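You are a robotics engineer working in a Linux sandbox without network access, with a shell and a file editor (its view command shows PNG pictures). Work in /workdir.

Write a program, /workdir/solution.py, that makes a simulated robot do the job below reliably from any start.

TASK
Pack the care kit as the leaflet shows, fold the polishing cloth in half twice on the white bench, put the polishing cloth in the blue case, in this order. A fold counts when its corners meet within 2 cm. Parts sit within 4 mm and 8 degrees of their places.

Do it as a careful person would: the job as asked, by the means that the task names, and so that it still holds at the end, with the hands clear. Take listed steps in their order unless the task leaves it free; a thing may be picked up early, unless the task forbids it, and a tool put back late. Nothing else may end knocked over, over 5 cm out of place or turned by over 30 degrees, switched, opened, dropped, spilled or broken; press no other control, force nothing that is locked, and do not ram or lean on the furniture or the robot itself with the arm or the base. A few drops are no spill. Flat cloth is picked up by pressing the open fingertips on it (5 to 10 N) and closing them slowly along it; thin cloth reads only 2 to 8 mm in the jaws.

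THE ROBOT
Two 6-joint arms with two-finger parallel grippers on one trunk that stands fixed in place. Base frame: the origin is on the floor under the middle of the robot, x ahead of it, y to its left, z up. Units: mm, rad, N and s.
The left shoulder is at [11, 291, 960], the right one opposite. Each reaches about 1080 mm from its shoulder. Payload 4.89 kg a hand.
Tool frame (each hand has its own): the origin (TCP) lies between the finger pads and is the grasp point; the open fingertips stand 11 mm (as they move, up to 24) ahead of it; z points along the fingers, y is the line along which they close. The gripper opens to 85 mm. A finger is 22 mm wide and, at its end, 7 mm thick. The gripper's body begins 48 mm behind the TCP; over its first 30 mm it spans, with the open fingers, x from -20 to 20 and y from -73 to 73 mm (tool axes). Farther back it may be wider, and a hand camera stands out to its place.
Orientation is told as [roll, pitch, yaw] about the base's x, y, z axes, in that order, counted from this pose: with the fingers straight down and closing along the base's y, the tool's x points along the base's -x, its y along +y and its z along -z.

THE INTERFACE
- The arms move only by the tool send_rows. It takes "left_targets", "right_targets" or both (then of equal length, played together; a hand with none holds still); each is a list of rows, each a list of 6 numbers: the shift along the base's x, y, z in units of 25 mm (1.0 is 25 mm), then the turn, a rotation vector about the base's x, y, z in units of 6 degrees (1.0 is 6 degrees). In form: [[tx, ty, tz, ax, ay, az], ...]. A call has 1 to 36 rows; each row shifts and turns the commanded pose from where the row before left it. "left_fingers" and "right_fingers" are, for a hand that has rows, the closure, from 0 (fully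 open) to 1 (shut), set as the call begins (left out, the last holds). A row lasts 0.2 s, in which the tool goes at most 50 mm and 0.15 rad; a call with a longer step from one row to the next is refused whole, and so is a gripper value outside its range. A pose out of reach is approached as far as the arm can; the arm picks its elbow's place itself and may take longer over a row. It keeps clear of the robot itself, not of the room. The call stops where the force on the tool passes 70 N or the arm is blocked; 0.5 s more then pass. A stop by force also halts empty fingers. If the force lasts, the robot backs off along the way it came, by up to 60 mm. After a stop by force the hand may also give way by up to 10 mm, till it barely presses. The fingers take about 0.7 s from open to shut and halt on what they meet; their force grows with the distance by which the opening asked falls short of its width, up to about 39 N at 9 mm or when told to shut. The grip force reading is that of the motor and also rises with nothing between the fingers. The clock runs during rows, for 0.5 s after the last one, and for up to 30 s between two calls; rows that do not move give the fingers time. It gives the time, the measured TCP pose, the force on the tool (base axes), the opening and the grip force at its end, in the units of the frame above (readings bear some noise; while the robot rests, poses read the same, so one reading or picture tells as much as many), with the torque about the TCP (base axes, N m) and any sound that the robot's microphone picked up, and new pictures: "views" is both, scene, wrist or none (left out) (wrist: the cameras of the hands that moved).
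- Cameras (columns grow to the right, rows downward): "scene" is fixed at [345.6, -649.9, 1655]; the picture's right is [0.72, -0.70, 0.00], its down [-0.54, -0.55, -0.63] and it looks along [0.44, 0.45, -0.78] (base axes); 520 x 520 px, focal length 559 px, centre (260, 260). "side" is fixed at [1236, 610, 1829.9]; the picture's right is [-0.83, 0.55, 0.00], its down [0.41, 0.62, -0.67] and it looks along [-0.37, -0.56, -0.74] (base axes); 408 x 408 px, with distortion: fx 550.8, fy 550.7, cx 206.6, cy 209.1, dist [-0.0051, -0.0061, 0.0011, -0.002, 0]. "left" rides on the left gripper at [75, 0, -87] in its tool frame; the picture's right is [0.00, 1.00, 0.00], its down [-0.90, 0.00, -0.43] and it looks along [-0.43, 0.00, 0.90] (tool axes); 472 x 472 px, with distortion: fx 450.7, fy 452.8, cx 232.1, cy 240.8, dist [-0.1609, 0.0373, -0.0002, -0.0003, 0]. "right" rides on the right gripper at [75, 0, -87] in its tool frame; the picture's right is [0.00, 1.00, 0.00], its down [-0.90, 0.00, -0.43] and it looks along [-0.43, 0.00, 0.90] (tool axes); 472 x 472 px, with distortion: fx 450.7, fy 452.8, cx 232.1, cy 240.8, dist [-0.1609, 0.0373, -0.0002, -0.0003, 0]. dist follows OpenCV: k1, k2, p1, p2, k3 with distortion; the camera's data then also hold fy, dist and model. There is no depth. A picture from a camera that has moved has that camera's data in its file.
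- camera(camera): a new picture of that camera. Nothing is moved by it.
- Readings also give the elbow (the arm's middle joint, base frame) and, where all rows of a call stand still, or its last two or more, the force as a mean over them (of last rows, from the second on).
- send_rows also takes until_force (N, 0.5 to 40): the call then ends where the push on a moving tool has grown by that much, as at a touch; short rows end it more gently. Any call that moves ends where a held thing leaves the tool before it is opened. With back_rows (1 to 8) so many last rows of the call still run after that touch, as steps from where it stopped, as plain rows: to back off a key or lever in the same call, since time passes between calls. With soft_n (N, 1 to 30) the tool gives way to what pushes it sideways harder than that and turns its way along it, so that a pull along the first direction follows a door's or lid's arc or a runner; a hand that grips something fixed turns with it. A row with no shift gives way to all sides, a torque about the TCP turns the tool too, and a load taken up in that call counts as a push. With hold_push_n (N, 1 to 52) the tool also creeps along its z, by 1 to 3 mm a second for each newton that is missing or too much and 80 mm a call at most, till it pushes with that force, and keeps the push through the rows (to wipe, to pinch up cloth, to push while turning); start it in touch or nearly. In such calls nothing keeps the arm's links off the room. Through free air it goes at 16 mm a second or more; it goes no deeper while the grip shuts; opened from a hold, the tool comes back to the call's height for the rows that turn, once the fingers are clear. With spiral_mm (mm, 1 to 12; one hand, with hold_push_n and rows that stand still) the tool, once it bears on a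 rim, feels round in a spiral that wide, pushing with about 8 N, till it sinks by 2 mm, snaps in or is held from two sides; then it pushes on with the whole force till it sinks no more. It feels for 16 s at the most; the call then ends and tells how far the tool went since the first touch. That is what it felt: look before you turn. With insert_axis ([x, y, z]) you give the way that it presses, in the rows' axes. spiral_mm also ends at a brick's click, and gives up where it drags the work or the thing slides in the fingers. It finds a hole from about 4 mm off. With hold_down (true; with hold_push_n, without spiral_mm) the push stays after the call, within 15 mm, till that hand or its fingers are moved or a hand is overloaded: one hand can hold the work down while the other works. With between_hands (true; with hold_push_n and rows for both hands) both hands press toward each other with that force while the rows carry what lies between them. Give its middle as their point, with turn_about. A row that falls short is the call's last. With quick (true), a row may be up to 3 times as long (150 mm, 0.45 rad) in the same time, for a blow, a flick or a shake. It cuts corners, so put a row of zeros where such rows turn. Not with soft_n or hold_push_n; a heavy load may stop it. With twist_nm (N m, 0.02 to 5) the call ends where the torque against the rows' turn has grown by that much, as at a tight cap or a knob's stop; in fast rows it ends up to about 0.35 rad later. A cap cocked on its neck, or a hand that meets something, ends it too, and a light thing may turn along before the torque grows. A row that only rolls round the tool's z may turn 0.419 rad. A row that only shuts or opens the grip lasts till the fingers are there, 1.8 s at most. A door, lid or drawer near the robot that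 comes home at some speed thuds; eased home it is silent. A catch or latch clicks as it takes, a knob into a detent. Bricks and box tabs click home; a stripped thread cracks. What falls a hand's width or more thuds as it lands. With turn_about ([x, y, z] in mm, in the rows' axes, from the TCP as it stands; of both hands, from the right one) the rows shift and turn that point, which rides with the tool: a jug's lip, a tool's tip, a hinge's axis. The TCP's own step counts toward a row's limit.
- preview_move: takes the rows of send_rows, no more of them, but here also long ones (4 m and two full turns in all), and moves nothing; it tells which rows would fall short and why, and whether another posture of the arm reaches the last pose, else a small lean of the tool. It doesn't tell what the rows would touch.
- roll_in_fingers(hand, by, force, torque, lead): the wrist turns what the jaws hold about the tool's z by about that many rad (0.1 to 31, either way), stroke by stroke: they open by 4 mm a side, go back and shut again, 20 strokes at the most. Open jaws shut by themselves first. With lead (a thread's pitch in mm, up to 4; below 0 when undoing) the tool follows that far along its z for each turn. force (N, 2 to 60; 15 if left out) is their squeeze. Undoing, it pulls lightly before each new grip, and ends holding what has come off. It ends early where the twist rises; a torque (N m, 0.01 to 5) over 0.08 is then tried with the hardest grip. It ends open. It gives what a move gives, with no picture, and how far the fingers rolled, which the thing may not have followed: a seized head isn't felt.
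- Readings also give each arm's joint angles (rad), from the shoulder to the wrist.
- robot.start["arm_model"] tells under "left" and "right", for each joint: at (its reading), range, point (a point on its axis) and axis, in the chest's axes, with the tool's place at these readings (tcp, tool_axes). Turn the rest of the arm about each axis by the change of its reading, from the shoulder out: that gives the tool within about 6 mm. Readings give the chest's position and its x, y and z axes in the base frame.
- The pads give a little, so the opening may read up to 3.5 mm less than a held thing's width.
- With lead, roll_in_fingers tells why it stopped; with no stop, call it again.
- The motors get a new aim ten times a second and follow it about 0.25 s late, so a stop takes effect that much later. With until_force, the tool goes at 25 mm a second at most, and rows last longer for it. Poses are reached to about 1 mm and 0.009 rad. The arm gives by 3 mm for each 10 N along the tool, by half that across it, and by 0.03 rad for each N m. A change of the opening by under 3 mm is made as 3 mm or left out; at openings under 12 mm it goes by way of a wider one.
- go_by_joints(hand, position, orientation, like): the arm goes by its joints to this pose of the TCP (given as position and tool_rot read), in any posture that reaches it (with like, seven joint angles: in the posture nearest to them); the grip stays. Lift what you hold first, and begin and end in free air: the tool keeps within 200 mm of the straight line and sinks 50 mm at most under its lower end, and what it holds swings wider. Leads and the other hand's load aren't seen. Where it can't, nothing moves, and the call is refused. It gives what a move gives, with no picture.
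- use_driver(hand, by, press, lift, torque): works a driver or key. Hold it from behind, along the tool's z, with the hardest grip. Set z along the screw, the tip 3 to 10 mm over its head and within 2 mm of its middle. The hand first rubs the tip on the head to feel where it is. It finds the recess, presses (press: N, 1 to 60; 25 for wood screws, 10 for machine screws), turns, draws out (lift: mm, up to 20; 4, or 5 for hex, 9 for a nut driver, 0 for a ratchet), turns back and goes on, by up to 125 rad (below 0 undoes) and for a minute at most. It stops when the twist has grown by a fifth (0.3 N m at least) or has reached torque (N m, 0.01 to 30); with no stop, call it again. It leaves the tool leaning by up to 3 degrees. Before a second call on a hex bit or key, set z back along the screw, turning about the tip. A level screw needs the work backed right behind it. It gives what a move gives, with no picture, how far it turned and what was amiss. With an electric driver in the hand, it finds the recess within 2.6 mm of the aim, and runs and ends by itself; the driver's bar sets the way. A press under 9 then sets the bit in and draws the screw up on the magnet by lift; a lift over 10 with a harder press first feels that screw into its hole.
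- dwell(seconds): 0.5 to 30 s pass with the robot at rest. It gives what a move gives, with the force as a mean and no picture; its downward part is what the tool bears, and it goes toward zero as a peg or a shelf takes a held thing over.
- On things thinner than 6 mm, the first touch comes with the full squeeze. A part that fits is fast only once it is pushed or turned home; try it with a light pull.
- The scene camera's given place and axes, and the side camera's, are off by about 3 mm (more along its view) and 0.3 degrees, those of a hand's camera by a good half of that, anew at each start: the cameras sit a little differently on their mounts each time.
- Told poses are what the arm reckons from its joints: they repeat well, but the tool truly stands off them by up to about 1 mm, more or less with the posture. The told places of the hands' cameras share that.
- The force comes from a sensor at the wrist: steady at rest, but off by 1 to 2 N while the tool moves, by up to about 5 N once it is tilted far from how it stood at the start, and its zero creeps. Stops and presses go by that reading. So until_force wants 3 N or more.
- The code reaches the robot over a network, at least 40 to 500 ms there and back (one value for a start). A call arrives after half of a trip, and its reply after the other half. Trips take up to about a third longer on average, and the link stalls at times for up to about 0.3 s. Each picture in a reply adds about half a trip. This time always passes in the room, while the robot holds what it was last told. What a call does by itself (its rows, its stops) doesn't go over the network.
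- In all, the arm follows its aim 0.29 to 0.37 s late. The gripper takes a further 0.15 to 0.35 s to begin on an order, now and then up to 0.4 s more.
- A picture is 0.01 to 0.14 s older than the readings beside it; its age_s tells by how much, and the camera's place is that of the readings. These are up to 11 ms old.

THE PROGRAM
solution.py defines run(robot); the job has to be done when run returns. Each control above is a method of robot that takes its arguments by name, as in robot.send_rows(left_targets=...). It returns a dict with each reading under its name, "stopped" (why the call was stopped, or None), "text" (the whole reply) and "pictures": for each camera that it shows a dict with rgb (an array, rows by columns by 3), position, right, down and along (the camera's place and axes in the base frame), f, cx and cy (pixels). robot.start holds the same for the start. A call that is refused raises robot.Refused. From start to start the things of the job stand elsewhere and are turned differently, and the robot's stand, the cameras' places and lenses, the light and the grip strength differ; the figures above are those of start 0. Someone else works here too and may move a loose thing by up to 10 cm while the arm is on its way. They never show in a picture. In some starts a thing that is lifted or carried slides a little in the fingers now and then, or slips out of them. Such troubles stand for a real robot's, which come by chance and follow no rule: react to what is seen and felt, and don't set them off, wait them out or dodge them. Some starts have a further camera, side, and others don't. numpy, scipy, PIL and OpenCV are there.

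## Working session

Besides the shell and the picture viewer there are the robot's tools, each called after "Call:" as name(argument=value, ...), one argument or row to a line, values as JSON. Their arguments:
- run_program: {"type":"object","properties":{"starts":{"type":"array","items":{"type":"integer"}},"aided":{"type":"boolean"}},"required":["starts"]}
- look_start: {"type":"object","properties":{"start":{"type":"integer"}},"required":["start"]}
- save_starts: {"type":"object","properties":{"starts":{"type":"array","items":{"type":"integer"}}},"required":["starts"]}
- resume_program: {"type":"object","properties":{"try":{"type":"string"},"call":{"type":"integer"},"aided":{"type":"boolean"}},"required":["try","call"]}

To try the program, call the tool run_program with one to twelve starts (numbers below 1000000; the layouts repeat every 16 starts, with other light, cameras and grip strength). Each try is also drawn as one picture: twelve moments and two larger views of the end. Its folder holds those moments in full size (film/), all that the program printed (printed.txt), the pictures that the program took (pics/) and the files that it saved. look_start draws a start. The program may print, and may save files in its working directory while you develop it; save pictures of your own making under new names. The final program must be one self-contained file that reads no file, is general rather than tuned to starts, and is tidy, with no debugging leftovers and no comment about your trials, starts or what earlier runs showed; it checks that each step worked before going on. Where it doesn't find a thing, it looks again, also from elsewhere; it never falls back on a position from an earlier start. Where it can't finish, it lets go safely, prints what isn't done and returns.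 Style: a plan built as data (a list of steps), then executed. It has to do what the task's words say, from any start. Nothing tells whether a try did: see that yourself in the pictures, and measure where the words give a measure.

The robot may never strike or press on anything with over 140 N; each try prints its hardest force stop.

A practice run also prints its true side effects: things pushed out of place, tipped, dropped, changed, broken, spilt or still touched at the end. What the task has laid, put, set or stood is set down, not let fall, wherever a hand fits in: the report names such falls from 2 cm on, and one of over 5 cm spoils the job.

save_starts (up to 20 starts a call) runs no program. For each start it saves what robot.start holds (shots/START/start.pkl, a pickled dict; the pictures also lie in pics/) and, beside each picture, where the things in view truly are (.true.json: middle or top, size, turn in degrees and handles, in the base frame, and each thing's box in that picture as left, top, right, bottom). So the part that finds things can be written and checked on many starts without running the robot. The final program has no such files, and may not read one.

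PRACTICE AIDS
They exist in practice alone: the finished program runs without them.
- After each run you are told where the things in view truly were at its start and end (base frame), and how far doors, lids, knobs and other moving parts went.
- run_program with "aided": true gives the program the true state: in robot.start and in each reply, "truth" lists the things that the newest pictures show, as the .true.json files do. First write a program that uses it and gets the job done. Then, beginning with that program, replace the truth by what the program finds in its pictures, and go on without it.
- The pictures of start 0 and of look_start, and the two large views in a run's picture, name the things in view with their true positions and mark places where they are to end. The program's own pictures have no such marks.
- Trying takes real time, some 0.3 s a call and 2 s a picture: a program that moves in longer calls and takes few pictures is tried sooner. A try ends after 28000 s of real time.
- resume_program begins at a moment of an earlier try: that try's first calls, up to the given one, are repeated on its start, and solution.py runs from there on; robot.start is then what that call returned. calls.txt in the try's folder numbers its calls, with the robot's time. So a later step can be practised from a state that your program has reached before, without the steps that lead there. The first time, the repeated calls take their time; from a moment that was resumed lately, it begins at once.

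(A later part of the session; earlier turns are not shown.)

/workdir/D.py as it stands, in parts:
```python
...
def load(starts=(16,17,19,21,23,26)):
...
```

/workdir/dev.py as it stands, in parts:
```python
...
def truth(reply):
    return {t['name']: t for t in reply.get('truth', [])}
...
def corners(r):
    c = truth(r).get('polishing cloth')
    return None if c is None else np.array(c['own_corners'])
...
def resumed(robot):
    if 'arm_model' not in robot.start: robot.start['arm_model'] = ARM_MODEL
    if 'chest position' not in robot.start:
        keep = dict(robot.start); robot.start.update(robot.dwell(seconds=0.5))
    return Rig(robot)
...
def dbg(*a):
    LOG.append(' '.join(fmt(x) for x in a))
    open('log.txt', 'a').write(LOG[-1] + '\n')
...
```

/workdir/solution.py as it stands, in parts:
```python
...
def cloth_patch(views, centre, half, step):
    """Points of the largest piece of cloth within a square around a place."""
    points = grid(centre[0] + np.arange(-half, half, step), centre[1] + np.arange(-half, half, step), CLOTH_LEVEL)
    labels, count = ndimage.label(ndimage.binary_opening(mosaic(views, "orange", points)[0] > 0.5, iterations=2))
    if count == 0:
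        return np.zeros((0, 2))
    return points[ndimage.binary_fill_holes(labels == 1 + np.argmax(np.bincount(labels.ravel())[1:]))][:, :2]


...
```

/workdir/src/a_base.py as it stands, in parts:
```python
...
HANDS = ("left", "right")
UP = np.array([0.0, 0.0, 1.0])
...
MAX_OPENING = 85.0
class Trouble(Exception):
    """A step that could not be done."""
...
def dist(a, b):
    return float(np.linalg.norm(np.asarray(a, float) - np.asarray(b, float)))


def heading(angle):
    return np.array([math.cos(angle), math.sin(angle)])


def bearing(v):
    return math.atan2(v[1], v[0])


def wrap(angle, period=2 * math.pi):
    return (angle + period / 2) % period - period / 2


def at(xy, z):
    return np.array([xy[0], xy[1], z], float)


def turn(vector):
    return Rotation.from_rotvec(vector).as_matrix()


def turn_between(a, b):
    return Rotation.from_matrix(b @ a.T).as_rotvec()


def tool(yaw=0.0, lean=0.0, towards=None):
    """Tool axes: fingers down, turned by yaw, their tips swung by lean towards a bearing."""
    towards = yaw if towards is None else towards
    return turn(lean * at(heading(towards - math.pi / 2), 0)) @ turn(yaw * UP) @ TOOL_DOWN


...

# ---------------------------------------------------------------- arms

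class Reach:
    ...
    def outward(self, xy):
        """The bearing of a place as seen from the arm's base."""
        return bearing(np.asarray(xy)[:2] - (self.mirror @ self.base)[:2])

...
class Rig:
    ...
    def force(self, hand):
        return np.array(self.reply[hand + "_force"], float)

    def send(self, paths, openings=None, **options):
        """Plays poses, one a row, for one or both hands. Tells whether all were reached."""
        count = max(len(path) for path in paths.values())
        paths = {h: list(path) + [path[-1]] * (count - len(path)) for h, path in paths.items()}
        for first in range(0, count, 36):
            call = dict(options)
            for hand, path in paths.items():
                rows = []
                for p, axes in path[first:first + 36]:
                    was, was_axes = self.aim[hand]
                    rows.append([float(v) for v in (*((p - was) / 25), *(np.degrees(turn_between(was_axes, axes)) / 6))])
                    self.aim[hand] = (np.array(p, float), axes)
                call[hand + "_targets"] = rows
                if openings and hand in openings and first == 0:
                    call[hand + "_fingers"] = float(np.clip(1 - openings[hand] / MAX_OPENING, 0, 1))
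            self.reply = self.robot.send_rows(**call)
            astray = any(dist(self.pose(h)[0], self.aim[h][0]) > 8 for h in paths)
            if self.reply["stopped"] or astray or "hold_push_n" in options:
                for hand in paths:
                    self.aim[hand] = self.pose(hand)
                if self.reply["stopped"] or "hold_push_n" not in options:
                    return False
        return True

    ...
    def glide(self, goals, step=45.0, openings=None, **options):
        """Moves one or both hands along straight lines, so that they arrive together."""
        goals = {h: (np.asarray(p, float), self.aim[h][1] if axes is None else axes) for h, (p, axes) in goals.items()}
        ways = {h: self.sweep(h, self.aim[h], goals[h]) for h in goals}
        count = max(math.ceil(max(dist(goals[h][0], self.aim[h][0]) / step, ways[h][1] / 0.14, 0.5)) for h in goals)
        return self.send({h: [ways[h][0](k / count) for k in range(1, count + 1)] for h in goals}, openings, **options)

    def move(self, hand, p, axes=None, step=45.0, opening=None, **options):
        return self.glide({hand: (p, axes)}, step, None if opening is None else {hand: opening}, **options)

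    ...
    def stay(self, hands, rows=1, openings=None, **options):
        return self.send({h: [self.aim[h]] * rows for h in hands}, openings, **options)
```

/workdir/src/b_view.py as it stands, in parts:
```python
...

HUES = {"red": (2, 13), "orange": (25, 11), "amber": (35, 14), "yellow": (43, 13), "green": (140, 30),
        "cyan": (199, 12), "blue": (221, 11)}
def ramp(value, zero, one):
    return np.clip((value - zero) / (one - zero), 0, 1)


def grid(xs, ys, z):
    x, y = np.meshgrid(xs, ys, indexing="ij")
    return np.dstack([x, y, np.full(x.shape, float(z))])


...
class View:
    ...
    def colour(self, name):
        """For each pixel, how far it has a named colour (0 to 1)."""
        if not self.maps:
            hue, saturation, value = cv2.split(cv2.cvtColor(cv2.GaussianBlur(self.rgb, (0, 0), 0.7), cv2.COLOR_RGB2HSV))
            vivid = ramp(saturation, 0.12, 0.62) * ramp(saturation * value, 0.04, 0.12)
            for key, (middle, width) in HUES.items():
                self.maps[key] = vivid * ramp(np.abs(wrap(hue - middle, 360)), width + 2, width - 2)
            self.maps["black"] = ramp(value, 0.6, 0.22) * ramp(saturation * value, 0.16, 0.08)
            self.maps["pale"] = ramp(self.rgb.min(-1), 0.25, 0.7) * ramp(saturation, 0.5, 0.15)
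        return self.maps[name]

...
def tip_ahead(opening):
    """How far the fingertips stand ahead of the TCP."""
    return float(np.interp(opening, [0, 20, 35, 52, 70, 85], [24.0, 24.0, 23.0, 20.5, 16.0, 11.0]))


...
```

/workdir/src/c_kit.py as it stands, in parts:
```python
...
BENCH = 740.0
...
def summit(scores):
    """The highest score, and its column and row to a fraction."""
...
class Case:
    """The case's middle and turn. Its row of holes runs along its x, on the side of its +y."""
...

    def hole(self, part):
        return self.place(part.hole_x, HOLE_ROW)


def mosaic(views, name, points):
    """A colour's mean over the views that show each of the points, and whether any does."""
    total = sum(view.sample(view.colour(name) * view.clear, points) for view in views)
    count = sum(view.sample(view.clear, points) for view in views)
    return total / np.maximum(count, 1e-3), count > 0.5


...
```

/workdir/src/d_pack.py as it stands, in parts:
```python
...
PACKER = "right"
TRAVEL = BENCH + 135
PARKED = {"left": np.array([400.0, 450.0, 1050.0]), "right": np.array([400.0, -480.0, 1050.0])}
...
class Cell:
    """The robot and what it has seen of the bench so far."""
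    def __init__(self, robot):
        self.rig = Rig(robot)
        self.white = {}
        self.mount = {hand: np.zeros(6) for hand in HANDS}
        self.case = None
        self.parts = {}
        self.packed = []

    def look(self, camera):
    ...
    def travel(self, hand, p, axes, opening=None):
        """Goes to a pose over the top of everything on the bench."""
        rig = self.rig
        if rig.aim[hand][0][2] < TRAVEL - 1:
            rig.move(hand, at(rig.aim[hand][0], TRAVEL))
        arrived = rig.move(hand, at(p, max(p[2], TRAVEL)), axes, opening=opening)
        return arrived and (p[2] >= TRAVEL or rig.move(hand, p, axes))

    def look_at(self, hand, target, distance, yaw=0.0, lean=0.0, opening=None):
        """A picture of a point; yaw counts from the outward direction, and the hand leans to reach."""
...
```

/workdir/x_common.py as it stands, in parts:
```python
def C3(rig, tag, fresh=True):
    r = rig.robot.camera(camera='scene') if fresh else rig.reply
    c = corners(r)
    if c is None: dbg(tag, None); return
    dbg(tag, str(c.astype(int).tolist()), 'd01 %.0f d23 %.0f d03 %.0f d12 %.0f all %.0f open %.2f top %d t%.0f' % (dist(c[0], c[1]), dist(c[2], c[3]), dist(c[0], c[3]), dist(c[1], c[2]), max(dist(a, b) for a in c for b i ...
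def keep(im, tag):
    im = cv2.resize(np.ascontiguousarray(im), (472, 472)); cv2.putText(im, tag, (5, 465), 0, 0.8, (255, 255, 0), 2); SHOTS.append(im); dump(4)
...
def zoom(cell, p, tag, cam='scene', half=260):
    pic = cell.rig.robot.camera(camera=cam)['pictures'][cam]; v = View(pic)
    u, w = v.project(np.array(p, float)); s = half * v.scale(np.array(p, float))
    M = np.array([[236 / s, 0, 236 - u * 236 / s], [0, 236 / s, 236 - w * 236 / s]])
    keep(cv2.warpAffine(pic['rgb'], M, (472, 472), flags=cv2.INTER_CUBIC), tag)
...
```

```bash
cd /workdir && sed -n 110,400p src/d_pack.py; cat e12.py; cat L.py mk.sh
```

```text
def calibrate(cell):
    """Looks at the row of holes from all round, for its exact place and for the camera's mount."""
    for _ in range(3):
        middle = at(cell.case.place(0, HOLE_ROW), INSERT_TOP)
        views = [cell.look_at(PACKER, middle, distance, yaw, lean) for yaw, distance, lean in
                 ((-1.5, 300, -0.1), (-1.5, 215, 0), (0, 215, 0), (1.5, 215, 0), (1.5, 300, -0.1))]
        result = calibrate_mount(views, cell.case)
        if result:
            cell.mount[PACKER], cell.case = result
            return
        survey(cell, [])
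    raise Trouble("the holes of the case were not found")


def follow_case(cell):
    """Finds the case anew, near where it was."""
    for yaw in (0.0, 0.9, -0.9):
        rough = find_case([cell.look_at(PACKER, at(cell.case.xy, BENCH), 480, yaw, -0.2)])
        if rough is None:
            continue
        holes = cell.empty_holes() or KIT
        view = cell.look_at(PACKER, at(rough.hole(holes[len(holes) // 2]), INSERT_TOP), 260, yaw, -0.2)
        case, support = fit_case(view, rough, holes)
        if support > 0.5:
            cell.case = case
            return
    raise Trouble("the blue case was lost from sight")


# ---------------------------------------------------------------- holding a part

@dataclass
class Grip:
    """A held part's foot and axes in the tool frame."""
    foot: np.ndarray
    axes: np.ndarray

    @classmethod
    def between(cls, pose, sighting):
        return cls(pose[1].T @ (sighting.foot - pose[0]), pose[1].T @ sighting.axes)

    def part_at(self, pose):
        return Sighting(pose[0] + pose[1] @ self.foot, pose[1] @ self.axes)

    def tool_for(self, sighting):
        axes = sighting.axes @ self.axes.T
        return sighting.foot - axes @ self.foot, axes


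@lru_cache
def hand_points(opening):
    """Points on the fingers, the gripper's body and its camera, in the tool frame."""
    def box(*spans):
        return np.stack(np.meshgrid(*[np.linspace(a, b, n) for a, b, n in spans]), -1).reshape(-1, 3)

    inner, tip = opening / 2, tip_ahead(opening)
    finger = np.vstack([box((-11, 11, 5), (inner, inner + 8, 2), (tip - 36, tip, 5)),
                        box((-16, 16, 5), (inner + 3, inner + 26, 4), (-48, tip - 40, 3))])
    return np.vstack([finger, finger * [1, -1, 1], box((-36, 36, 7), (-36, 36, 7), (-110, -50, 2)),
                      box((-20, 20, 4), (-73, 73, 13), (-78, -48, 2)), box((40, 102, 6), (-26, 26, 5), (-115, -66, 3)),
                      box((-72, -40, 3), (-16, 16, 3), (-115, -70, 2))])


def clearance(cell, part, points):
    """The least gap between points and the bench, the case and the other parts."""
    local = cell.case.local(points)
    outside = (np.abs(local) - CASE_HALF).max(-1)
    z = points[:, 2]
    gaps = [z - BENCH + 4, np.maximum(np.abs(outside + 2.5) - 2.5, z - CASE_RIM + 2), np.maximum(outside, z - CASE_FLOOR + 4),
            np.maximum(np.maximum(outside, INSERT_FROM - local[:, 1]), z - INSERT_TOP + 2)]
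    for other, sighting in cell.others(part):
        own = (points - sighting.foot) @ sighting.axes
        gaps.append(np.maximum(np.hypot(own[:, 0], own[:, 1]) - other.radius,
                               np.abs(own[:, 2] - other.height / 2) - other.height / 2))
    return float(np.min(gaps))


def pose_cost(cell, part, pose, opening):
    """How awkward a pose of the packing hand is; infinite if out of reach or too close to something."""
    reach, (p, axes) = cell.rig.reach[PACKER], pose
    if min(reach.slack(p, axes), reach.slack(at(p, TRAVEL + 20), axes)) < 0:
        return math.inf
    gap = clearance(cell, part, p + hand_points(opening) @ axes.T)
    return math.inf if gap < 1.5 else 12 / gap + 0.25 * reach.joints(p, axes)[2] ** 2


def grasp_pose(part, sighting, yaw, lean):
    """The tool around an upright part, the lower edge of its fingertips at the part's grasp height."""
    axes = tool(yaw, lean)
    height = part.tips + 11 * abs(math.sin(lean)) + 8 * math.cos(lean)
    return sighting.foot + UP * height - axes[:, 2] * (tip_ahead(part.width) - 8), axes


def turned_seats(cell, part):
    """The ways in which a part may sit in its hole, each with a price for straying from the leaflet."""
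    seat = cell.seat(part)
    if part.hexagonal:
        turns = [(k * math.pi / 3, 0.0) for k in range(6)]
    elif part.symmetry == 1:
        turns = [(0.0, 0.0), (math.pi, 20.0)]
    else:
        turns = [(k * math.pi / 12, 0.0) for k in range(24)]
    return [(Sighting(seat.foot, turn(angle * UP) @ seat.axes), price) for angle, price in turns]


def best_placing(cell, part, grip, goals):
    """The cost and the goal of the easiest way to set a held part down."""
    return min(((price + pose_cost(cell, part, grip.tool_for(goal), part.width + 8), goal) for goal, price in goals),
               key=lambda option: option[0])


def plan_grasp(cell, part, sighting, goals):
    """The yaw, lean and opening with which to take an upright part to one of the goals; None if none will do."""
    yaws = sighting.yaw + (np.arange(6) * math.pi / 3 + math.pi / 6 if part.hexagonal else np.arange(24) * math.pi / 12)
    for lean in (0.0, 0.12, 0.24, 0.36, 0.5):
        options = []
        for yaw in yaws:
            pose = grasp_pose(part, sighting, yaw, lean)
            cost, opening = min((pose_cost(cell, part, pose, part.width + spare) + price, part.width + spare)
                                for spare, price in ((18, 0.0), (10, 1.0)))
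            if cost < math.inf:
                options.append((cost + best_placing(cell, part, Grip.between(pose, sighting), goals)[0], yaw, lean, opening))
        if options and min(options)[0] < math.inf:
            return min(options)[1:]
    return None


def approach_part(cell, part):
    """A close look at a loose part and its neighbours; searches for it if it is no longer there."""
    for attempt in range(4):
        if part in cell.parts:
            guess = cell.parts[part]
            view = cell.look_at(PACKER, guess.foot + UP * 15, 240, 0.0, 0.05, MAX_OPENING)
            close = refine_part(view, part, guess, 25.0)
            if close.score > 0.5:
                for other in cell.empty_holes():
                    near = [found for found in upright_sightings(view, other) if found.score > 0.65]
                    if near:
                        cell.parts[other] = max(near, key=lambda found: found.score)
                cell.parts[part] = close
                return close
            del cell.parts[part]
            if attempt == 0:
                found = best_sighting(cell, [cell.look_at(PACKER, guess.foot, 420, yaw, 0.1) for yaw in (-0.4, 0.4)], part)
                if found:
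                    cell.parts[part] = found
                    continue
        survey(cell, [part])
    raise Trouble(f"the {part.name} was not found")


def take(cell, part, sighting, yaw, lean, opening):
    """Closes the fingers on an upright part. Gives the grip, or None if the part was not where it had been."""
    rig = cell.rig
    rise = UP * (part.height - part.tips + 14)
    p, axes = grasp_pose(part, sighting, yaw, lean)
    cell.travel(PACKER, p + rise, axes, opening)
    close = refine_part(cell.look(PACKER), part, sighting, 6.0)
    dbg('pre', close.foot - sighting.foot, close.score, np.degrees(wrap(close.yaw - sighting.yaw, math.pi / 3)))
    if close.score < 0.45 or dist(close.foot, sighting.foot) > 5:
        return None
    if part.hexagonal:
        yaw += wrap(close.yaw - sighting.yaw, math.pi / 3)
    p, axes = grasp_pose(part, close, yaw, lean)
    rig.move(PACKER, p + rise * 0.8, axes)
    if not rig.move(PACKER, p, axes, 5.0, until_force=6.0):
        rig.shift(PACKER, rise)
        return None
    last = fit_part(cell.look(PACKER), part, close, 5.0)
    dbg('at', last.foot - close.foot, last.score, rig.pose(PACKER)[0] - p)
    if last.score < 0.4 or dist(last.foot, close.foot) > 3:
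        return None
    rig.stay([PACKER], 1, {PACKER: 0.0})
    dbg('width', rig.opening(PACKER) - part.width, rig.reply['right_gripper_force'], rig.force(PACKER))
    if not -4.5 < rig.opening(PACKER) - part.width < 1.5:
        rig.stay([PACKER], 1, {PACKER: opening})
        return None
    grip = Grip.between(rig.pose(PACKER), Sighting((last.foot + close.foot) / 2, close.axes))
    grip.foot[1] = 0.0
    return grip


def holds(cell, part):
    return cell.rig.opening(PACKER) > part.width - 8


def carry(cell, part, grip, goal, above):
    """Takes a held part, no higher than needed, to a height above a goal. Tells whether it is still held."""
    rig = cell.rig
    start, end = rig.aim[PACKER], grip.tool_for(goal)
    body = np.vstack([hand_points(part.width), grip.foot + ring(part.radius + 4, 0, 12) @ grip.axes.T])
    offset = start[0][2] - grip.part_at(start).foot[2]
    for level in np.arange(CASE_RIM + 14, BENCH + 130, 8.0):
        ends = (at(start[0], level + offset), start[1]), (at(end[0], level + offset), end[1])
        way = rig.sweep(PACKER, *ends)[0]
        if all(clearance(cell, part, p + body @ axes.T) > 11 for p, axes in map(way, np.linspace(0, 1, 40))):
            break
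    for p, axes in (*ends, (end[0] + UP * above, end[1])):
        rig.move(PACKER, p, axes, 30.0)
        if rig.reply['stopped']: dbg('carry', rig.reply['stopped'], rig.opening(PACKER))
        if not holds(cell, part):
            return False
    return True


def steer(cell, grip, foot):
    """Brings the foot of a held part to a point, trimming off what the arm falls short by."""
    rig = cell.rig
    for _ in range(2):
        error = foot - grip.part_at(rig.pose(PACKER)).foot
        if np.hypot(*error[:2]) < 0.6 and abs(error[2]) < 1.5:
            break
        rig.shift(PACKER, error, 15.0)


def review_grip(cell, part, grip):
    """Looks at the held part, which may have slid down in the fingers. Gives the grip and the picture."""
    view = cell.look(PACKER)
    pose = cell.rig.pose(PACKER)
    held = grip.part_at(pose)
    fits = [fit_part(view, part, Sighting(held.foot - UP * drop, held.axes), 4.0, 3.0) for drop in np.arange(-4, 26)]
    seen = max(fits, key=lambda fit: fit.score - 0.1 * dist(fit.foot[:2], held.foot[:2]))
    dbg('held', seen.foot - held.foot, seen.score)
    if seen.score > 0.35 and abs(seen.foot[2] - held.foot[2]) > 1.5:
        grip = Grip.between(pose, Sighting(at(held.foot, seen.foot[2]), held.axes))
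    for other, sighting in cell.others(part) + [(part, grip.part_at(pose))]:
        hide_part(view, other, sighting)
    return grip, view


def insert(cell, part, grip):
    """Takes a held part to its hole and lowers it in. Tells whether it stands on the case's floor."""
    rig = cell.rig
    depth = lambda: grip.part_at(rig.pose(PACKER)).foot[2] - CASE_FLOOR
    for attempt in range(4):
        cost, goal = best_placing(cell, part, grip, turned_seats(cell, part))
        if cost == math.inf or not carry(cell, part, grip, goal, INSERT_TOP - CASE_FLOOR + 28):
            return False
        grip, view = review_grip(cell, part, grip)
        dev_held(cell, part, grip, view)
        case, support = fit_case(view, cell.case, cell.empty_holes(), (4.0, 2.0))
        dbg('hole', case.hole(part) - cell.case.hole(part), support)
        if support > 0.3 or attempt > 1:
            steer(cell, grip, at(case.hole(part) if support > 0.3 else goal.foot, INSERT_TOP + 4))
            rig.shift(PACKER, -UP * (depth() + 2), 2.5, until_force=4.0)
            dbg('down', depth(), bool(rig.reply['stopped']), rig.force(PACKER))
            if depth() > 3:
                grip, _ = review_grip(cell, part, grip)
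            if depth() > 6:
                rig.stay([PACKER], 4, hold_push_n=8.0, spiral_mm=4.0, insert_axis=[0, 0, -1])
                dbg('spiral', depth())
            if depth() <= 6 or not holds(cell, part):
                return holds(cell, part)
            rig.shift(PACKER, UP * 25, 12.0)
        follow_case(cell)
    return False


def release(cell, part):
    rig = cell.rig
    rig.stay([PACKER], 1, {PACKER: part.width + 8})
    rig.shift(PACKER, UP * (part.height - part.tips + 12), 12.0)


def seated(cell, part, view):
    seat = cell.seat(part)
    seen = refine_part(view, part.sunk, seat, 6.0)
    dbg('seated', seen.foot - seat.foot, seen.score, np.degrees(wrap(seen.yaw - seat.yaw, math.pi / 3)))
    return seen.score > 0.4 and dist(seen.foot, seat.foot) < 3.5


def pack(cell, part):
    """Puts one part into its hole and checks that it sits there."""
    for _ in range(6):
        sighting = approach_part(cell, part)
        plan = plan_grasp(cell, part, sighting, turned_seats(cell, part))
        dbg(part.name, sighting.foot, sighting.score, plan)
        if plan is None:
            raise Trouble("no grasp")
        grip = take(cell, part, sighting, *plan)
        if grip is None:
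            continue
        if not insert(cell, part, grip):
            dbg('LOST', cell.rig.reply['stopped']); dev_truth(cell, part)
            continue
        release(cell, part)
        if seated(cell, part, cell.look(PACKER)) or True:
            cell.packed.append(part)
            return
    raise Trouble(f"the {part.name} is not in its hole")
def run(robot):
    cell = Cell(robot)
    cell.rig.move('left', PARKED['left'], tool())
    try:
        survey(cell, KIT); calibrate(cell)
        for part in KIT: pack(cell, part)
    except Trouble as e:
        print('TROUBLE', e)
    cell.travel(PACKER, PARKED[PACKER], tool())
import glob as _g
for _f in sorted(_g.glob('/workdir/src/[a-z]_*.py')): exec(compile(open(_f).read(), _f, 'exec'))
import pickle, glob, json, sys, time
from sheet import sheet
#!/bin/bash
(cat src/[a-e]_*.py dev.py x_common.py; grep -v '^exec(COMMON)' $1) > solution.py; python3 -m py_compile solution.py; date
```

```bash
cd /workdir && python3 - <<'E'
import pickle,cv2,numpy as np
ims=[]
for s in range(16):
    d=pickle.load(open(f'shots/{s}/start.pkl','rb'))
    ims.append(cv2.resize(d['pictures']['scene']['rgb'],(360,360),interpolation=cv2.INTER_AREA))
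cv2.imwrite('v/all.png',np.vstack([np.hstack(ims[i:i+4]) for i in range(0,16,4)])[:,:,::-1])
E
```

```text
(no output)
```

View /workdir/v/all.png

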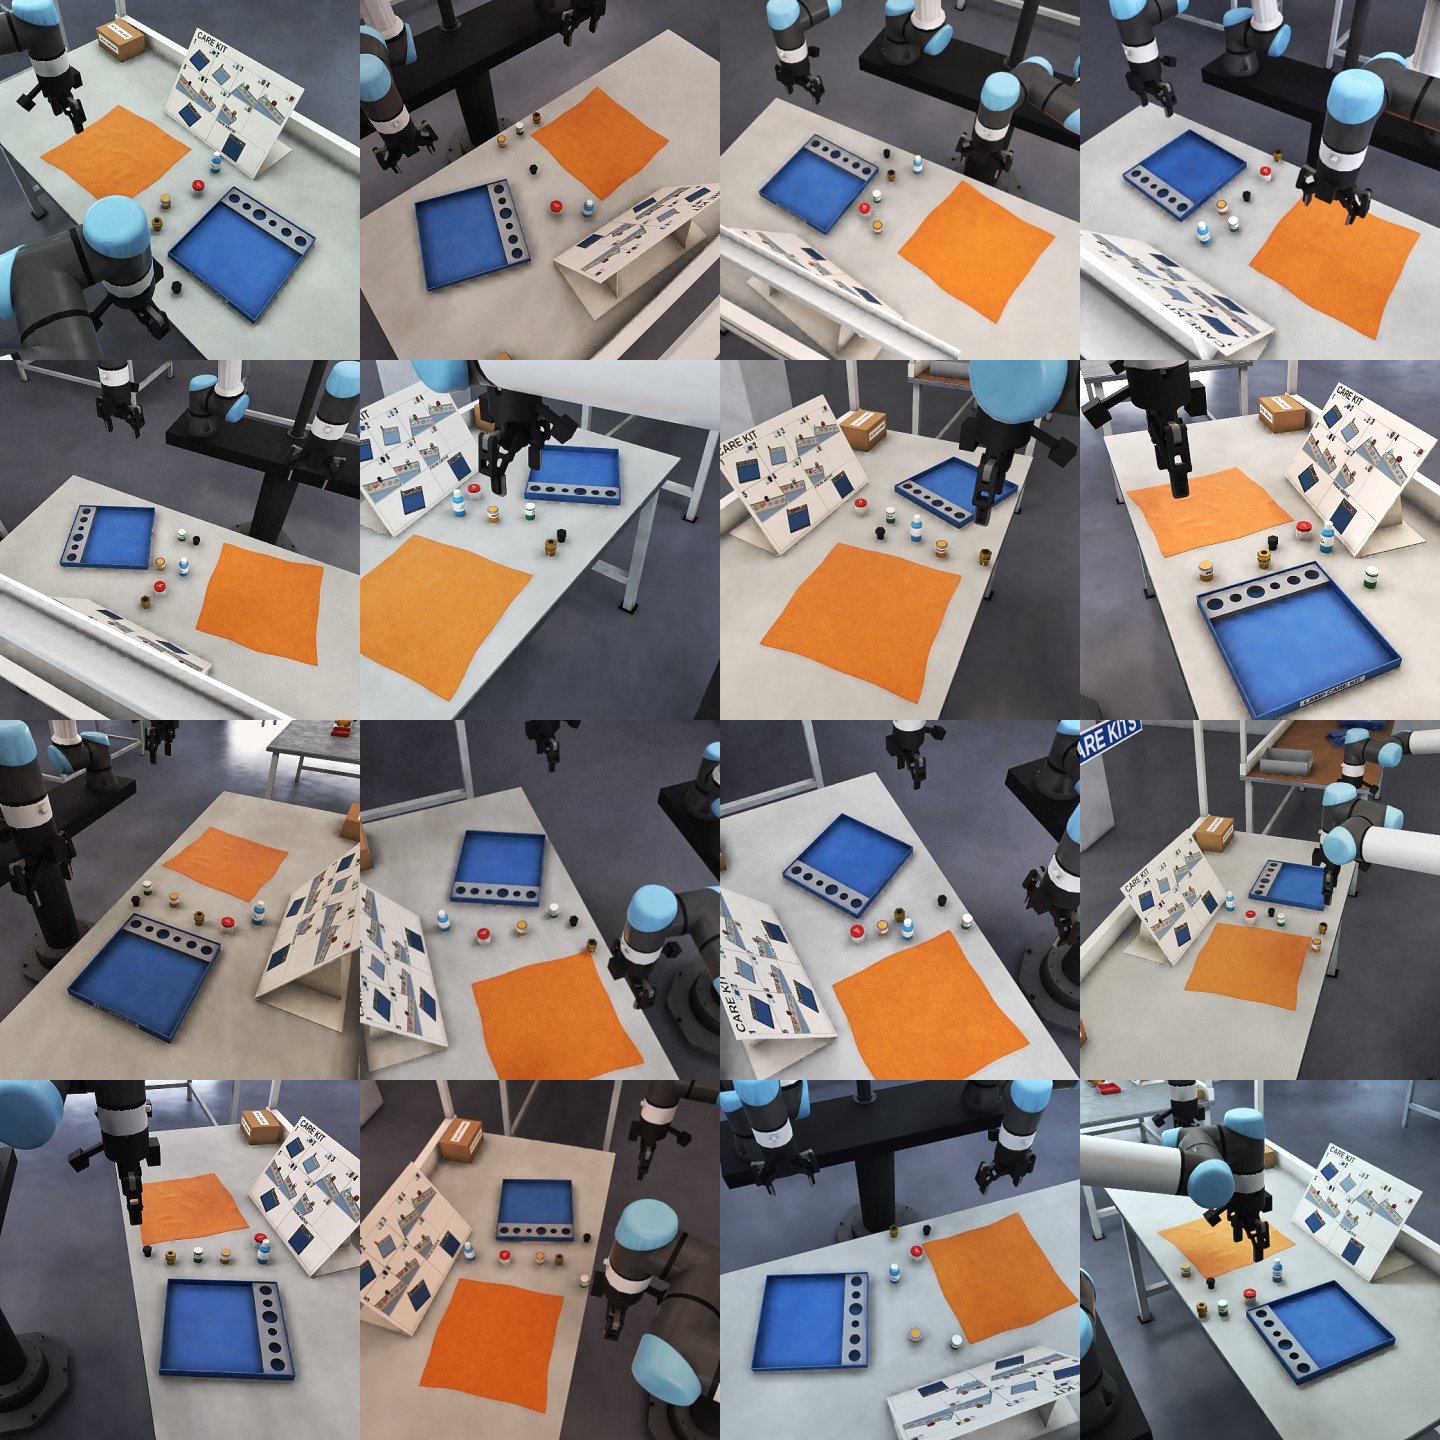

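```bash
cd /workdir && python3 - <<'E'
import re
a=open('src/a_base.py').read()
a=a.replace('''# ---------------------------------------------------------------- arms
''','''@dataclass
class Frame:
    """Axes on the bench: an origin and the bearing of their x."""
    xy: np.ndarray
    yaw: float

    def place(self, x, y):
        return self.xy + np.multiply.outer(x, heading(self.yaw)) + np.multiply.outer(y, heading(self.yaw + math.pi / 2))

    def local(self, xy):
        offset = np.asarray(xy)[..., :2] - self.xy
        return np.stack([offset @ heading(self.yaw), offset @ heading(self.yaw + math.pi / 2)], -1)


# ---------------------------------------------------------------- arms
''')
a=a.replace('''    def send(self, paths, openings=None, **options):''','''    def rows(self, hand, path):
        """The steps from the hand's aim through a list of poses, in the robot's units."""
        return [[float(v) for v in (*((p - was) / 25), *(np.degrees(turn_between(was_axes, axes)) / 6))]
                for (was, was_axes), (p, axes) in zip([self.aim[hand]] + path, path)]

    def reaches(self, stages):
        """Whether the hands could go through these stages, each a pose for every hand."""
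        call = {hand + "_targets": self.rows(hand, [stage[hand] for stage in stages]) for hand in stages[0]}
        return "fall short" not in self.robot.preview_move(**call)["text"]

    def send(self, paths, openings=None, **options):''')
a=a.replace('''                rows = []
                for p, axes in path[first:first + 36]:
                    was, was_axes = self.aim[hand]
                    rows.append([float(v) for v in (*((p - was) / 25), *(np.degrees(turn_between(was_axes, axes)) / 6))])
                    self.aim[hand] = (np.array(p, float), axes)
                call[hand + "_targets"] = rows
''','''                call[hand + "_targets"] = self.rows(hand, path[first:first + 36])
                self.aim[hand] = path[first:first + 36][-1]
''')
a=a.replace('''    def move(self, hand, p, axes=None''','''    def trace(self, poses, keys, step=15.0):
        """Plays the poses that a function gives along straight lines between keys, which are its arguments."""
        keys, paths = np.array(keys, float), {}
        for a, b in zip(keys, keys[1:]):
            start, end = poses(*a), poses(*b)
            count = max(math.ceil(max(dist(start[h][0], end[h][0]) / step,
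                                      np.linalg.norm(turn_between(start[h][1], end[h][1])) / 0.1, 0.5)) for h in start)
            for k in range(1, count + 1):
                for hand, pose in poses(*(a + (b - a) * k / count)).items():
                    paths.setdefault(hand, []).append(pose)
        return self.send(paths)

    def move(self, hand, p, axes=None''')
open('src/a_base.py','w').write(a)
c=open('src/c_kit.py').read()
i=c.index('@dataclass\nclass Case:'); j=c.index('    def hole(self, part):')
c=c[:i]+'''class Case(Frame):
    """The case's middle and turn. Its row of holes runs along its x, on the side of its +y."""

'''+c[j:]
open('src/c_kit.py','w').write(c)
b=open('src/b_view.py').read()
b=b.replace('"orange": (25, 11), ','')
b=b.replace('''            self.maps["black"] =''','''            self.maps["cloth"] = ramp(saturation, 0.18, 0.42) * ramp(value, 0.1, 0.25) * ramp(np.abs(hue - 26), 22, 18)
            self.maps["black"] =''')
open('src/b_view.py','w').write(b)
d=open('src/d_pack.py').read()
d=d.replace('''        self.case = None
''','''        self.case = None
        self.edge = None
''',1)
open('src/d_pack.py','w').write(d)
E
cat > src/e_cloth.py <<'E'


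# ---------------------------------------------------------------- seeing the cloth

CLOTH = 342.0
SIDE = {"left": 1, "right": -1}
CLOTH_LOOKOUTS = [[(450, 170, 0.1), (650, 170, 0.1)], [(450, 450, 0.1), (650, 430, 0.1), (520, -60, 0.1)]]


def cloth_patch(views, centre, half, step, level=BENCH + 3):
    """Points of the largest piece of cloth within a square around a place."""
    steps = np.arange(-half, half, step)
    points = grid(centre[0] + steps, centre[1] + steps, level)
    labels, count = ndimage.label(ndimage.binary_opening(mosaic(views, "cloth", points)[0] > 0.5, iterations=2))
    if count == 0:
        return np.zeros((0, 2))
    return points[ndimage.binary_fill_holes(labels == 1 + np.argmax(np.bincount(labels.ravel())[1:]))][:, :2]


@dataclass
class Outline:
    """The cloth from above: its points, one to the square millimetre."""
    points: np.ndarray

    @property
    def middle(self):
        return self.points.mean(0)

    def frame(self, yaw):
        """Axes along its sides, those nearest to a bearing."""
        box = cv2.boxPoints(cv2.minAreaRect(np.float32(self.points)))
        return Frame(self.middle, yaw + wrap(bearing(box[1] - box[0]) - yaw, math.pi / 2))

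    def corner(self, frame, x, y):
        """The outermost place of the layers at the corner on the side that two signs give."""
        local = frame.local(self.points) * [x, y]
        near = np.linalg.norm(local - local[np.argmax(local.sum(1))], axis=1) < 20
        return frame.place(*(local[near].max(0) * [x, y]))

    def is_sheet(self, length, width):
        """Whether it is a rectangle of this size, with its layers within the allowed offset."""
        sides = np.sort(cv2.minAreaRect(np.float32(self.points))[1]) - [width, length]
        dbg('sheet', sides, len(self.points) / length / width)
        return bool(-15 < sides.min() and sides.max() < 28 and len(self.points) > 0.9 * length * width)


def outline(views, centre, half=300.0, level=BENCH + 3):
    points = cloth_patch(views, centre, half, 1.0, level)
    return Outline(points) if len(points) > 1000 else None


def look_down(cell, hand, xy, distance):
    """A picture from nearly straight above, its columns along the bench's edge."""
    return cell.look_at(hand, at(xy, BENCH), distance, cell.edge.yaw - cell.rig.reach[hand].outward(xy), -0.35, MAX_OPENING)


def edge_in(views, guess, depths, alongs):
    """The bench's near edge, searched at these depths from a guess; its x leads onto the bench."""
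    step = depths[1] - depths[0]
    points = grid(depths, alongs, BENCH)
    points[..., :2] = guess.place(points[..., 0], points[..., 1])
    pale, seen = mosaic(views, "pale", points)
    bare = seen & (mosaic(views, "cloth", points)[0] < 0.3)
    rise = ndimage.gaussian_filter1d(pale, 4.0, axis=0, order=1) * 10 * ndimage.minimum_filter1d(bare, 25, axis=0)
    found = np.array([(along, depths[0] + step * summit(line[None])[1][0])
                      for along, line in zip(alongs, rise.T) if line.max() > 0.45]).reshape(-1, 2)
    if len(found) < 8:
        return None
    misses = lambda line: line[0] + line[1] * found[:, 0] - found[:, 1]
    line = least_squares(misses, [np.median(found[:, 1]), 0.0], loss="cauchy", f_scale=step).x
    if np.median(np.abs(misses(line))) > 2 * step:
        return None
    return Frame(guess.place(line[0], 0.0), guess.yaw - math.atan(line[1]))


def find_edge(cell):
    """Finds the bench's near edge from afar, then from close by."""
    for y in (-50.0, -250.0, 100.0):
        cell.edge = Frame(np.array([500.0, 0.0]), 0.0)
        wide = look_down(cell, PACKER, np.array([500.0, y]), 480)
        rough = edge_in([wide], cell.edge, np.arange(-260, 260, 2.0), y + np.arange(-240, 240, 6.0))
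        if rough:
            cell.edge = rough
            views = [look_down(cell, PACKER, rough.place(25, along), 280) for along in (-40, 170)]
            cell.edge = edge_in(views, rough, np.arange(-25, 25, 0.6), np.arange(-180, 320, 4.0))
            if cell.edge:
                return
    raise Trouble("the edge of the white bench was not found")


def search_cloth(cell):
    """The cloth's rough outline, from wherever it takes."""
    cell.travel("right", PARKED["right"], tool())
    views = []
    for lookouts in CLOTH_LOOKOUTS:
        for x, y, lean in lookouts:
            cell.travel("left", np.array([x, y, BENCH + 420.0]), tool(0, lean - 0.3), MAX_OPENING)
            views.append(cell.look("left"))
        points = cloth_patch(views, cell.edge.place(250, 150), 600, 3.0)
        found = outline(views, points.mean(0)) if len(points) else None
        if found and len(found.points) > 0.9 * CLOTH ** 2:
            break
    if not found:
        raise Trouble("the polishing cloth was not found")
    return found


def still_there(views, shape, centre):
    """Whether the pictures show the cloth where an outline has it."""
    steps = np.arange(-300, 300, 4.0)
    points = grid(centre[0] + steps, centre[1] + steps, BENCH + 3)
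    cloth, seen = mosaic(views, "cloth", points)
    expected = np.zeros(seen.shape, bool)
    expected[tuple(np.clip((shape.points - centre + 302) // 4, 0, len(steps) - 1).astype(int).T)] = True
    return not ndimage.binary_erosion(seen & (expected != (cloth > 0.5)), iterations=2).sum() > 12


# ---------------------------------------------------------------- handling the cloth

def fingertips(xy, height, axes, opening=0.0):
    """The pose that puts the middle between the fingertips at a height over the bench."""
    return at(xy, BENCH + height) - tip_ahead(opening) * axes[:, 2], axes


def beak(yaw, lean, side, splay=0.0):
    """Tool axes that lean towards a bearing with one finger over the other, the camera on the given side."""
    return tool(yaw - side * math.pi / 2, lean, yaw) @ turn([0, -splay, 0])


def carry_cloth(cell, poses, keys, step=15.0):
    rig = cell.rig
    if not rig.trace(poses, keys, step):
        dbg('SHORT', rig.reply['stopped'], keys[-1], *[(h, rig.pose(h)[0], p[0]) for h, p in poses(*keys[-1]).items()])
        raise Trouble("the cloth could not be carried along its way")


def rise(cell, hands, first=35.0):
    """Takes hands up from the cloth, slowly at first."""
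    rig = cell.rig
    rig.glide({h: (rig.aim[h][0] + first * UP, None) for h in hands}, 8.0)
    rig.glide({h: (at(rig.aim[h][0], TRAVEL + 25), None) for h in hands})


def gather(cell, hands):
    """Presses the open fingertips on flat cloth and closes them slowly along it."""
    rig = cell.rig
    rig.stay(hands, 4, hold_push_n=7.0)
    for opening, rows in ((24, 2), (14, 2), (0, 6)):
        rig.stay(hands, rows, {h: opening for h in hands}, hold_push_n=7.0)
    dbg('gather', *[rig.opening(h) for h in hands])


def pinch_overhang(cell, spots, splay):
    """Takes cloth by its faces where it hangs over the edge. Spots are (along the edge, camera side) by hand."""
    rig, edge = cell.rig, cell.edge

    def poses(out, height, opening, lean):
        """Out and height are those of the lower fingertip."""
        found = {}
        for hand, (along, side) in spots.items():
            p, axes = fingertips(edge.place(-out, along), height, beak(edge.yaw, lean, side, splay), opening)
            found[hand] = p + axes[:, 1] * np.sign(axes[2, 1]) * opening / 2, axes
        return found

    for lean in (0.8, 0.72, 0.64, 0.56):
        wide = min(50 / math.sin(lean), MAX_OPENING)
        stages = [poses(0, 150, wide, 0.2), poses(40, 50, wide, lean), poses(38, -32, wide, lean), poses(6, -32, wide, lean)]
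        if rig.reaches(stages):
            break
    dbg('lean', lean)
    for stage, step in zip(stages + [poses(6, 7, wide, lean)], (45, 45, 25, 10, 8)):
        if not rig.glide(stage, step, {h: wide for h in spots}):
            dbg('hem', rig.reply['stopped'], [(rig.pose(h)[0], stage[h][0]) for h in spots])
            raise Trouble("the edge of the bench is out of reach")
        if step == 10:
            for h in spots: look(cell, h, 'under')
    dbg('raised', *[rig.force(h) for h in spots])
    for opening in (56, 40, 24, 10):
        rig.glide(poses(5, 7, opening, lean), openings={h: opening for h in spots})
    rig.stay(spots, 1, {h: 0 for h in spots})
    dbg('faces', *[(rig.opening(h), rig.force(h)) for h in spots])
    for h in spots: look(cell, h, 'pinch')
    return lean


def slip_out(cell, hands, yaw):
    """Opens leaning fingers a little and draws them back, so that the end that they held lies down."""
    rig = cell.rig
    rig.stay(hands, 4, {h: 14 for h in hands})
    rig.glide({h: (rig.aim[h][0] + at(-28 * heading(yaw), 8), None) for h in hands}, 6.0)
    rise(cell, hands)


def fold_once(cell):
    """Lifts the cloth by its middle line, so that it hangs in half, and lays it with one end over the edge."""
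    rig, edge = cell.rig, cell.edge

    def bar(x, y, yaw, half, height):
        return {h: fingertips(edge.place(x, y) + SIDE[h] * half * heading(edge.yaw + yaw), height, tool(edge.yaw + yaw))
                for h in HANDS}

    shape = search_cloth(cell)
    for _ in range(4):
        frame = shape.frame(edge.yaw)
        views = [look_down(cell, h, frame.place(0, SIDE[h] * CLOTH / 2), 440) for h in HANDS]
        shape = outline(views, shape.middle) or search_cloth(cell)
        if not shape.is_sheet(CLOTH, CLOTH):
            continue
        frame = shape.frame(edge.yaw)
        left, right = (edge.local((shape.corner(frame, 1, y) + shape.corner(frame, -1, y)) / 2) for y in (1, -1))
        dbg('mid err', *[edge.place(*m) - (lambda C: (C[i] + C[j])[:2] / 2)(corners(rig.robot.camera(camera='scene'))) for m, i, j in ((left, 0, 3), (right, 1, 2))])
        half = dist(left, right) / 2 - 16
        start = (*(left + right) / 2, bearing(left - right), half)
        rig.glide(bar(*start, 130), openings={h: 38 for h in HANDS})
        if still_there([cell.look(h) for h in HANDS], shape, shape.middle):
            break
        dbg('moved?')
    else:
        raise Trouble("the polishing cloth does not lie flat")
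    rig.glide(bar(*start, 30))
    rig.glide(bar(*start, 2), 10.0)
    gather(cell, HANDS)

    def laying(y, skew):
        return [(half - 12 + skew * share, y + back, 0, half - 2, height) for share, back, height in
                ((1, 215, 184), (1, 205, 166), (1, 155, 136), (1, 80, 70), (0.8, 20, 25), (0.5, 5, 8), (0, 0, 6))]

    def slack(keys):
        return min(rig.reach[h].slack(*pose) for key in keys for h, pose in bar(*key).items())

    keys = max((laying(y, skew) for skew in SKEWS for y in (10, 35, 60, 85, 110)), key=lambda keys: min(slack(keys), 12))
    dbg('lay', keys[0], slack(keys))
    carry_cloth(cell, bar, [(*start, 2), (*start, 20), (*start[:3], half - 2, 184)] + keys)
    rig.stay(HANDS, 4, {h: 22 for h in HANDS})
    rise(cell, HANDS)
    cell.travel("left", PARKED["left"], tool())
    middle = keys[-1][1] + CLOTH / 4
    views = [look_down(cell, "right", edge.place(depth, middle), distance) for depth, distance in ((200, 360), (10, 280))]
    keep(rig.reply['pictures']['right']['rgb'][::-1, ::-1], 'fold1'); C3(rig, 'fold1', False)
    strip = outline(views, edge.place(140, middle))
    if not (strip and strip.is_sheet(CLOTH, CLOTH / 2)):
        raise Trouble("the first fold is not even")
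    cell.cloth = outline(views[1:], edge.place(0, middle), 130, BENCH - 2)


def fold_again(cell):
    """Lifts the strip by its overhanging end, lays the other end down and brings the held end onto it."""
    rig, edge = cell.rig, cell.edge
    ends = {h: edge.local(cell.cloth.corner(edge, -1, SIDE[h])) for h in HANDS}
    dbg('ends', ends)
    spots = {h: (ends[h][1] - SIDE[h] * 22, SIDE[h]) for h in HANDS}
    half, y = (spots["left"][0] - spots["right"][0]) / 2, (spots["left"][0] + spots["right"][0]) / 2

    def bar(x, y, height, lean, yaw=0.0):
        return {h: fingertips(edge.place(x, y) + SIDE[h] * half * heading(edge.yaw + yaw + math.pi / 2), height,
                              beak(edge.yaw + yaw, lean, SIDE[h], 0.12)) for h in HANDS}

    rig.glide({h: (p + [0, SIDE[h] * 60, 0], axes) for h, (p, axes) in bar(0, y, 220, 0.1).items()})
    lean = pinch_overhang(cell, spots, 0.12)
    x = 10
    carry_cloth(cell, bar, [(-5, y, 7, lean), (0, y, 40, 0.6), (70, y, 200, 0.2), (100, y, 346, 0), (x, y, 346, 0)], 20.0)
    C3(rig, 'hang')
    over = (x + 70, y, 75, 0)
    carry_cloth(cell, bar, [(x, y, 346, 0), (x + 40, y, 314, 0), (x + 200, y, 186, 0), (x + 170, y, 140, 0), (x + 115, y, 90, 0), over])
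    free = {}
    for hand in HANDS:
        seen = outline([look(cell, hand, 'free')], edge.place(x, y + SIDE[hand] * (half + 10)), 50)
        if seen is None:
            raise Trouble("the free end of the cloth is not where it was laid")
        free[hand] = edge.local(seen.corner(edge, -1, SIDE[hand]))
    dbg('free', {h: edge.place(*free[h]) for h in HANDS}); C3(rig, 'laid', False)
    yaw = np.clip(bearing(free["left"] - free["right"]) - bearing(ends["left"] - ends["right"]), -0.12, 0.12)
    goal = Frame(free["left"], yaw).place(*([-5, y] - ends["left"] + BIAS))
    dbg('goal', goal, yaw)
    carry_cloth(cell, bar, [(*over, 0), (goal[0] + 18, goal[1], 40, REL, yaw), (*goal, 14, REL, yaw)], 8.0)
    C3(rig, 'placed', True)
    slip_out(cell, HANDS, edge.yaw + yaw)
    cell.travel("left", PARKED["left"], tool())
    middle = edge.place(goal[0] + 65, goal[1])
    cell.cloth = outline([look_down(cell, "right", middle, 320)], middle, 200)
    keep(rig.reply['pictures']['right']['rgb'][::-1, ::-1], 'fold2'); C3(rig, 'FOLD2', False)
    if not (cell.cloth and cell.cloth.is_sheet(CLOTH / 2, CLOTH / 2)):
        raise Trouble("the second fold is not even")


def slide_to_edge(cell, overhang):
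    """Pushes the folded cloth by its thick fold until its open end hangs over the edge."""
    rig, edge = cell.rig, cell.edge
    for _ in range(4):
        local = edge.local(cell.cloth.points)
        y = (local[:, 1].min() + local[:, 1].max()) / 2
        band = local[np.abs(local[:, 1] - y) < 55, 0]
        way = band.min() + overhang
        dbg('slide', way)
        if way < 4:
            return y
        push = lambda back, height: fingertips(edge.place(band.max() + 11 + back, y), height, tool(edge.yaw), MAX_OPENING)
        cell.travel(PACKER, *push(10, 40), MAX_OPENING)
        rig.move(PACKER, *push(10, 2), 10.0)
        rig.move(PACKER, *push(-way - 4, 2), 5.0); look(cell, PACKER, 'push')
        rig.move(PACKER, *push(-way + 12, 4), 8.0)
        middle = edge.place(60, y)
        cell.cloth = outline([look_down(cell, PACKER, middle, 320)], middle, 200)
        keep(rig.reply['pictures']['right']['rgb'][::-1, ::-1], 'slid'); C3(rig, 'slid', False)
    raise Trouble("the cloth could not be slid to the edge")


def stow_cloth(cell):
    """Takes the folded cloth by its open end and lays it on the free floor of the case."""
    rig, edge = cell.rig, cell.edge
    y = slide_to_edge(cell, 27.0) + OFFY
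    side = -1
    one = lambda x, y, height, lean, yaw: {PACKER: fingertips((x, y), height, beak(yaw, lean, side))}
    lean = pinch_overhang(cell, {PACKER: (y, side)}, 0.0)

    def laying(yaw):
        floor = Frame(cell.case.place(0, -31), yaw)
        return [(*floor.place(x + 10, OFFY), height, 0.6, yaw) for x, height in
                ((85, 260), (85, 172), (80, 150), (50, 122), (0, 74), (-45, 34), (-65, 18))]

    keys = max((laying(cell.case.yaw + wrap(k * math.pi + cell.case.yaw) - cell.case.yaw) for k in (0, 1)),
               key=lambda keys: min(rig.reach[PACKER].slack(*one(*key)[PACKER]) for key in keys))
    dbg('keys', keys[0], min(rig.reach[PACKER].slack(*one(*key)[PACKER]) for key in keys))
    lifting = [(*edge.place(x, y), height, tilt, edge.yaw) for x, height, tilt in ((-5, 7, lean), (0, 40, lean), (70, 170, 0.6), (80, 260, 0.6))]
    carry_cloth(cell, one, lifting); C3(rig, 'up'); zoom(cell, at(edge.place(80, y), 920), 'up')
    carry_cloth(cell, one, lifting[-1:] + keys[:1], 30.0)
    carry_cloth(cell, one, keys, 12.0); C3(rig, 'in')
    slip_out(cell, [PACKER], keys[0][-1])
    look_down(cell, PACKER, cell.case.place(0, -31), 340)
    keep(rig.reply['pictures']['right']['rgb'][::-1, ::-1], 'case'); C3(rig, 'CASE', False)
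E
cat > e21.py <<'E'
def trial(robot):
    global SKEWS, BIAS, REL, OFFY
    resumed(robot); cell = Cell(robot); rig = cell.rig
    rig.glide({h: (PARKED[h], tool()) for h in HANDS})
    r = robot.camera(camera='scene'); T0 = truth(r); edge = T0['white bench']['top'][0] - 352
    cc = T0['care case']; cell.case = Case(np.array(cc['centre'][:2]), np.radians(cc['yaw']))
    skew, REL, OFFY = {815: (30, 0.8, 0), 700: (30, 0.8, 0), 771: (0, 0.6, 15), 740: (45, 0.6, 0), 656: (0, 0.8, 15), 787: (45, 0.8, 15), 750: (30, 0.6, 0)}[int(cc['centre'][0])]
    SKEWS = [s for s in (45, 30, 15, 0) if s <= skew]; BIAS = np.array([0, 0]); dbg('variant', skew, REL, OFFY)
    find_edge(cell); dbg('edge', cell.edge.xy[0] - edge, cell.edge.yaw * 100)
    fold_once(cell); fold_again(cell); stow_cloth(cell)
E
./mk.sh e21.py
```

```text
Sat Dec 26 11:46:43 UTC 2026
```

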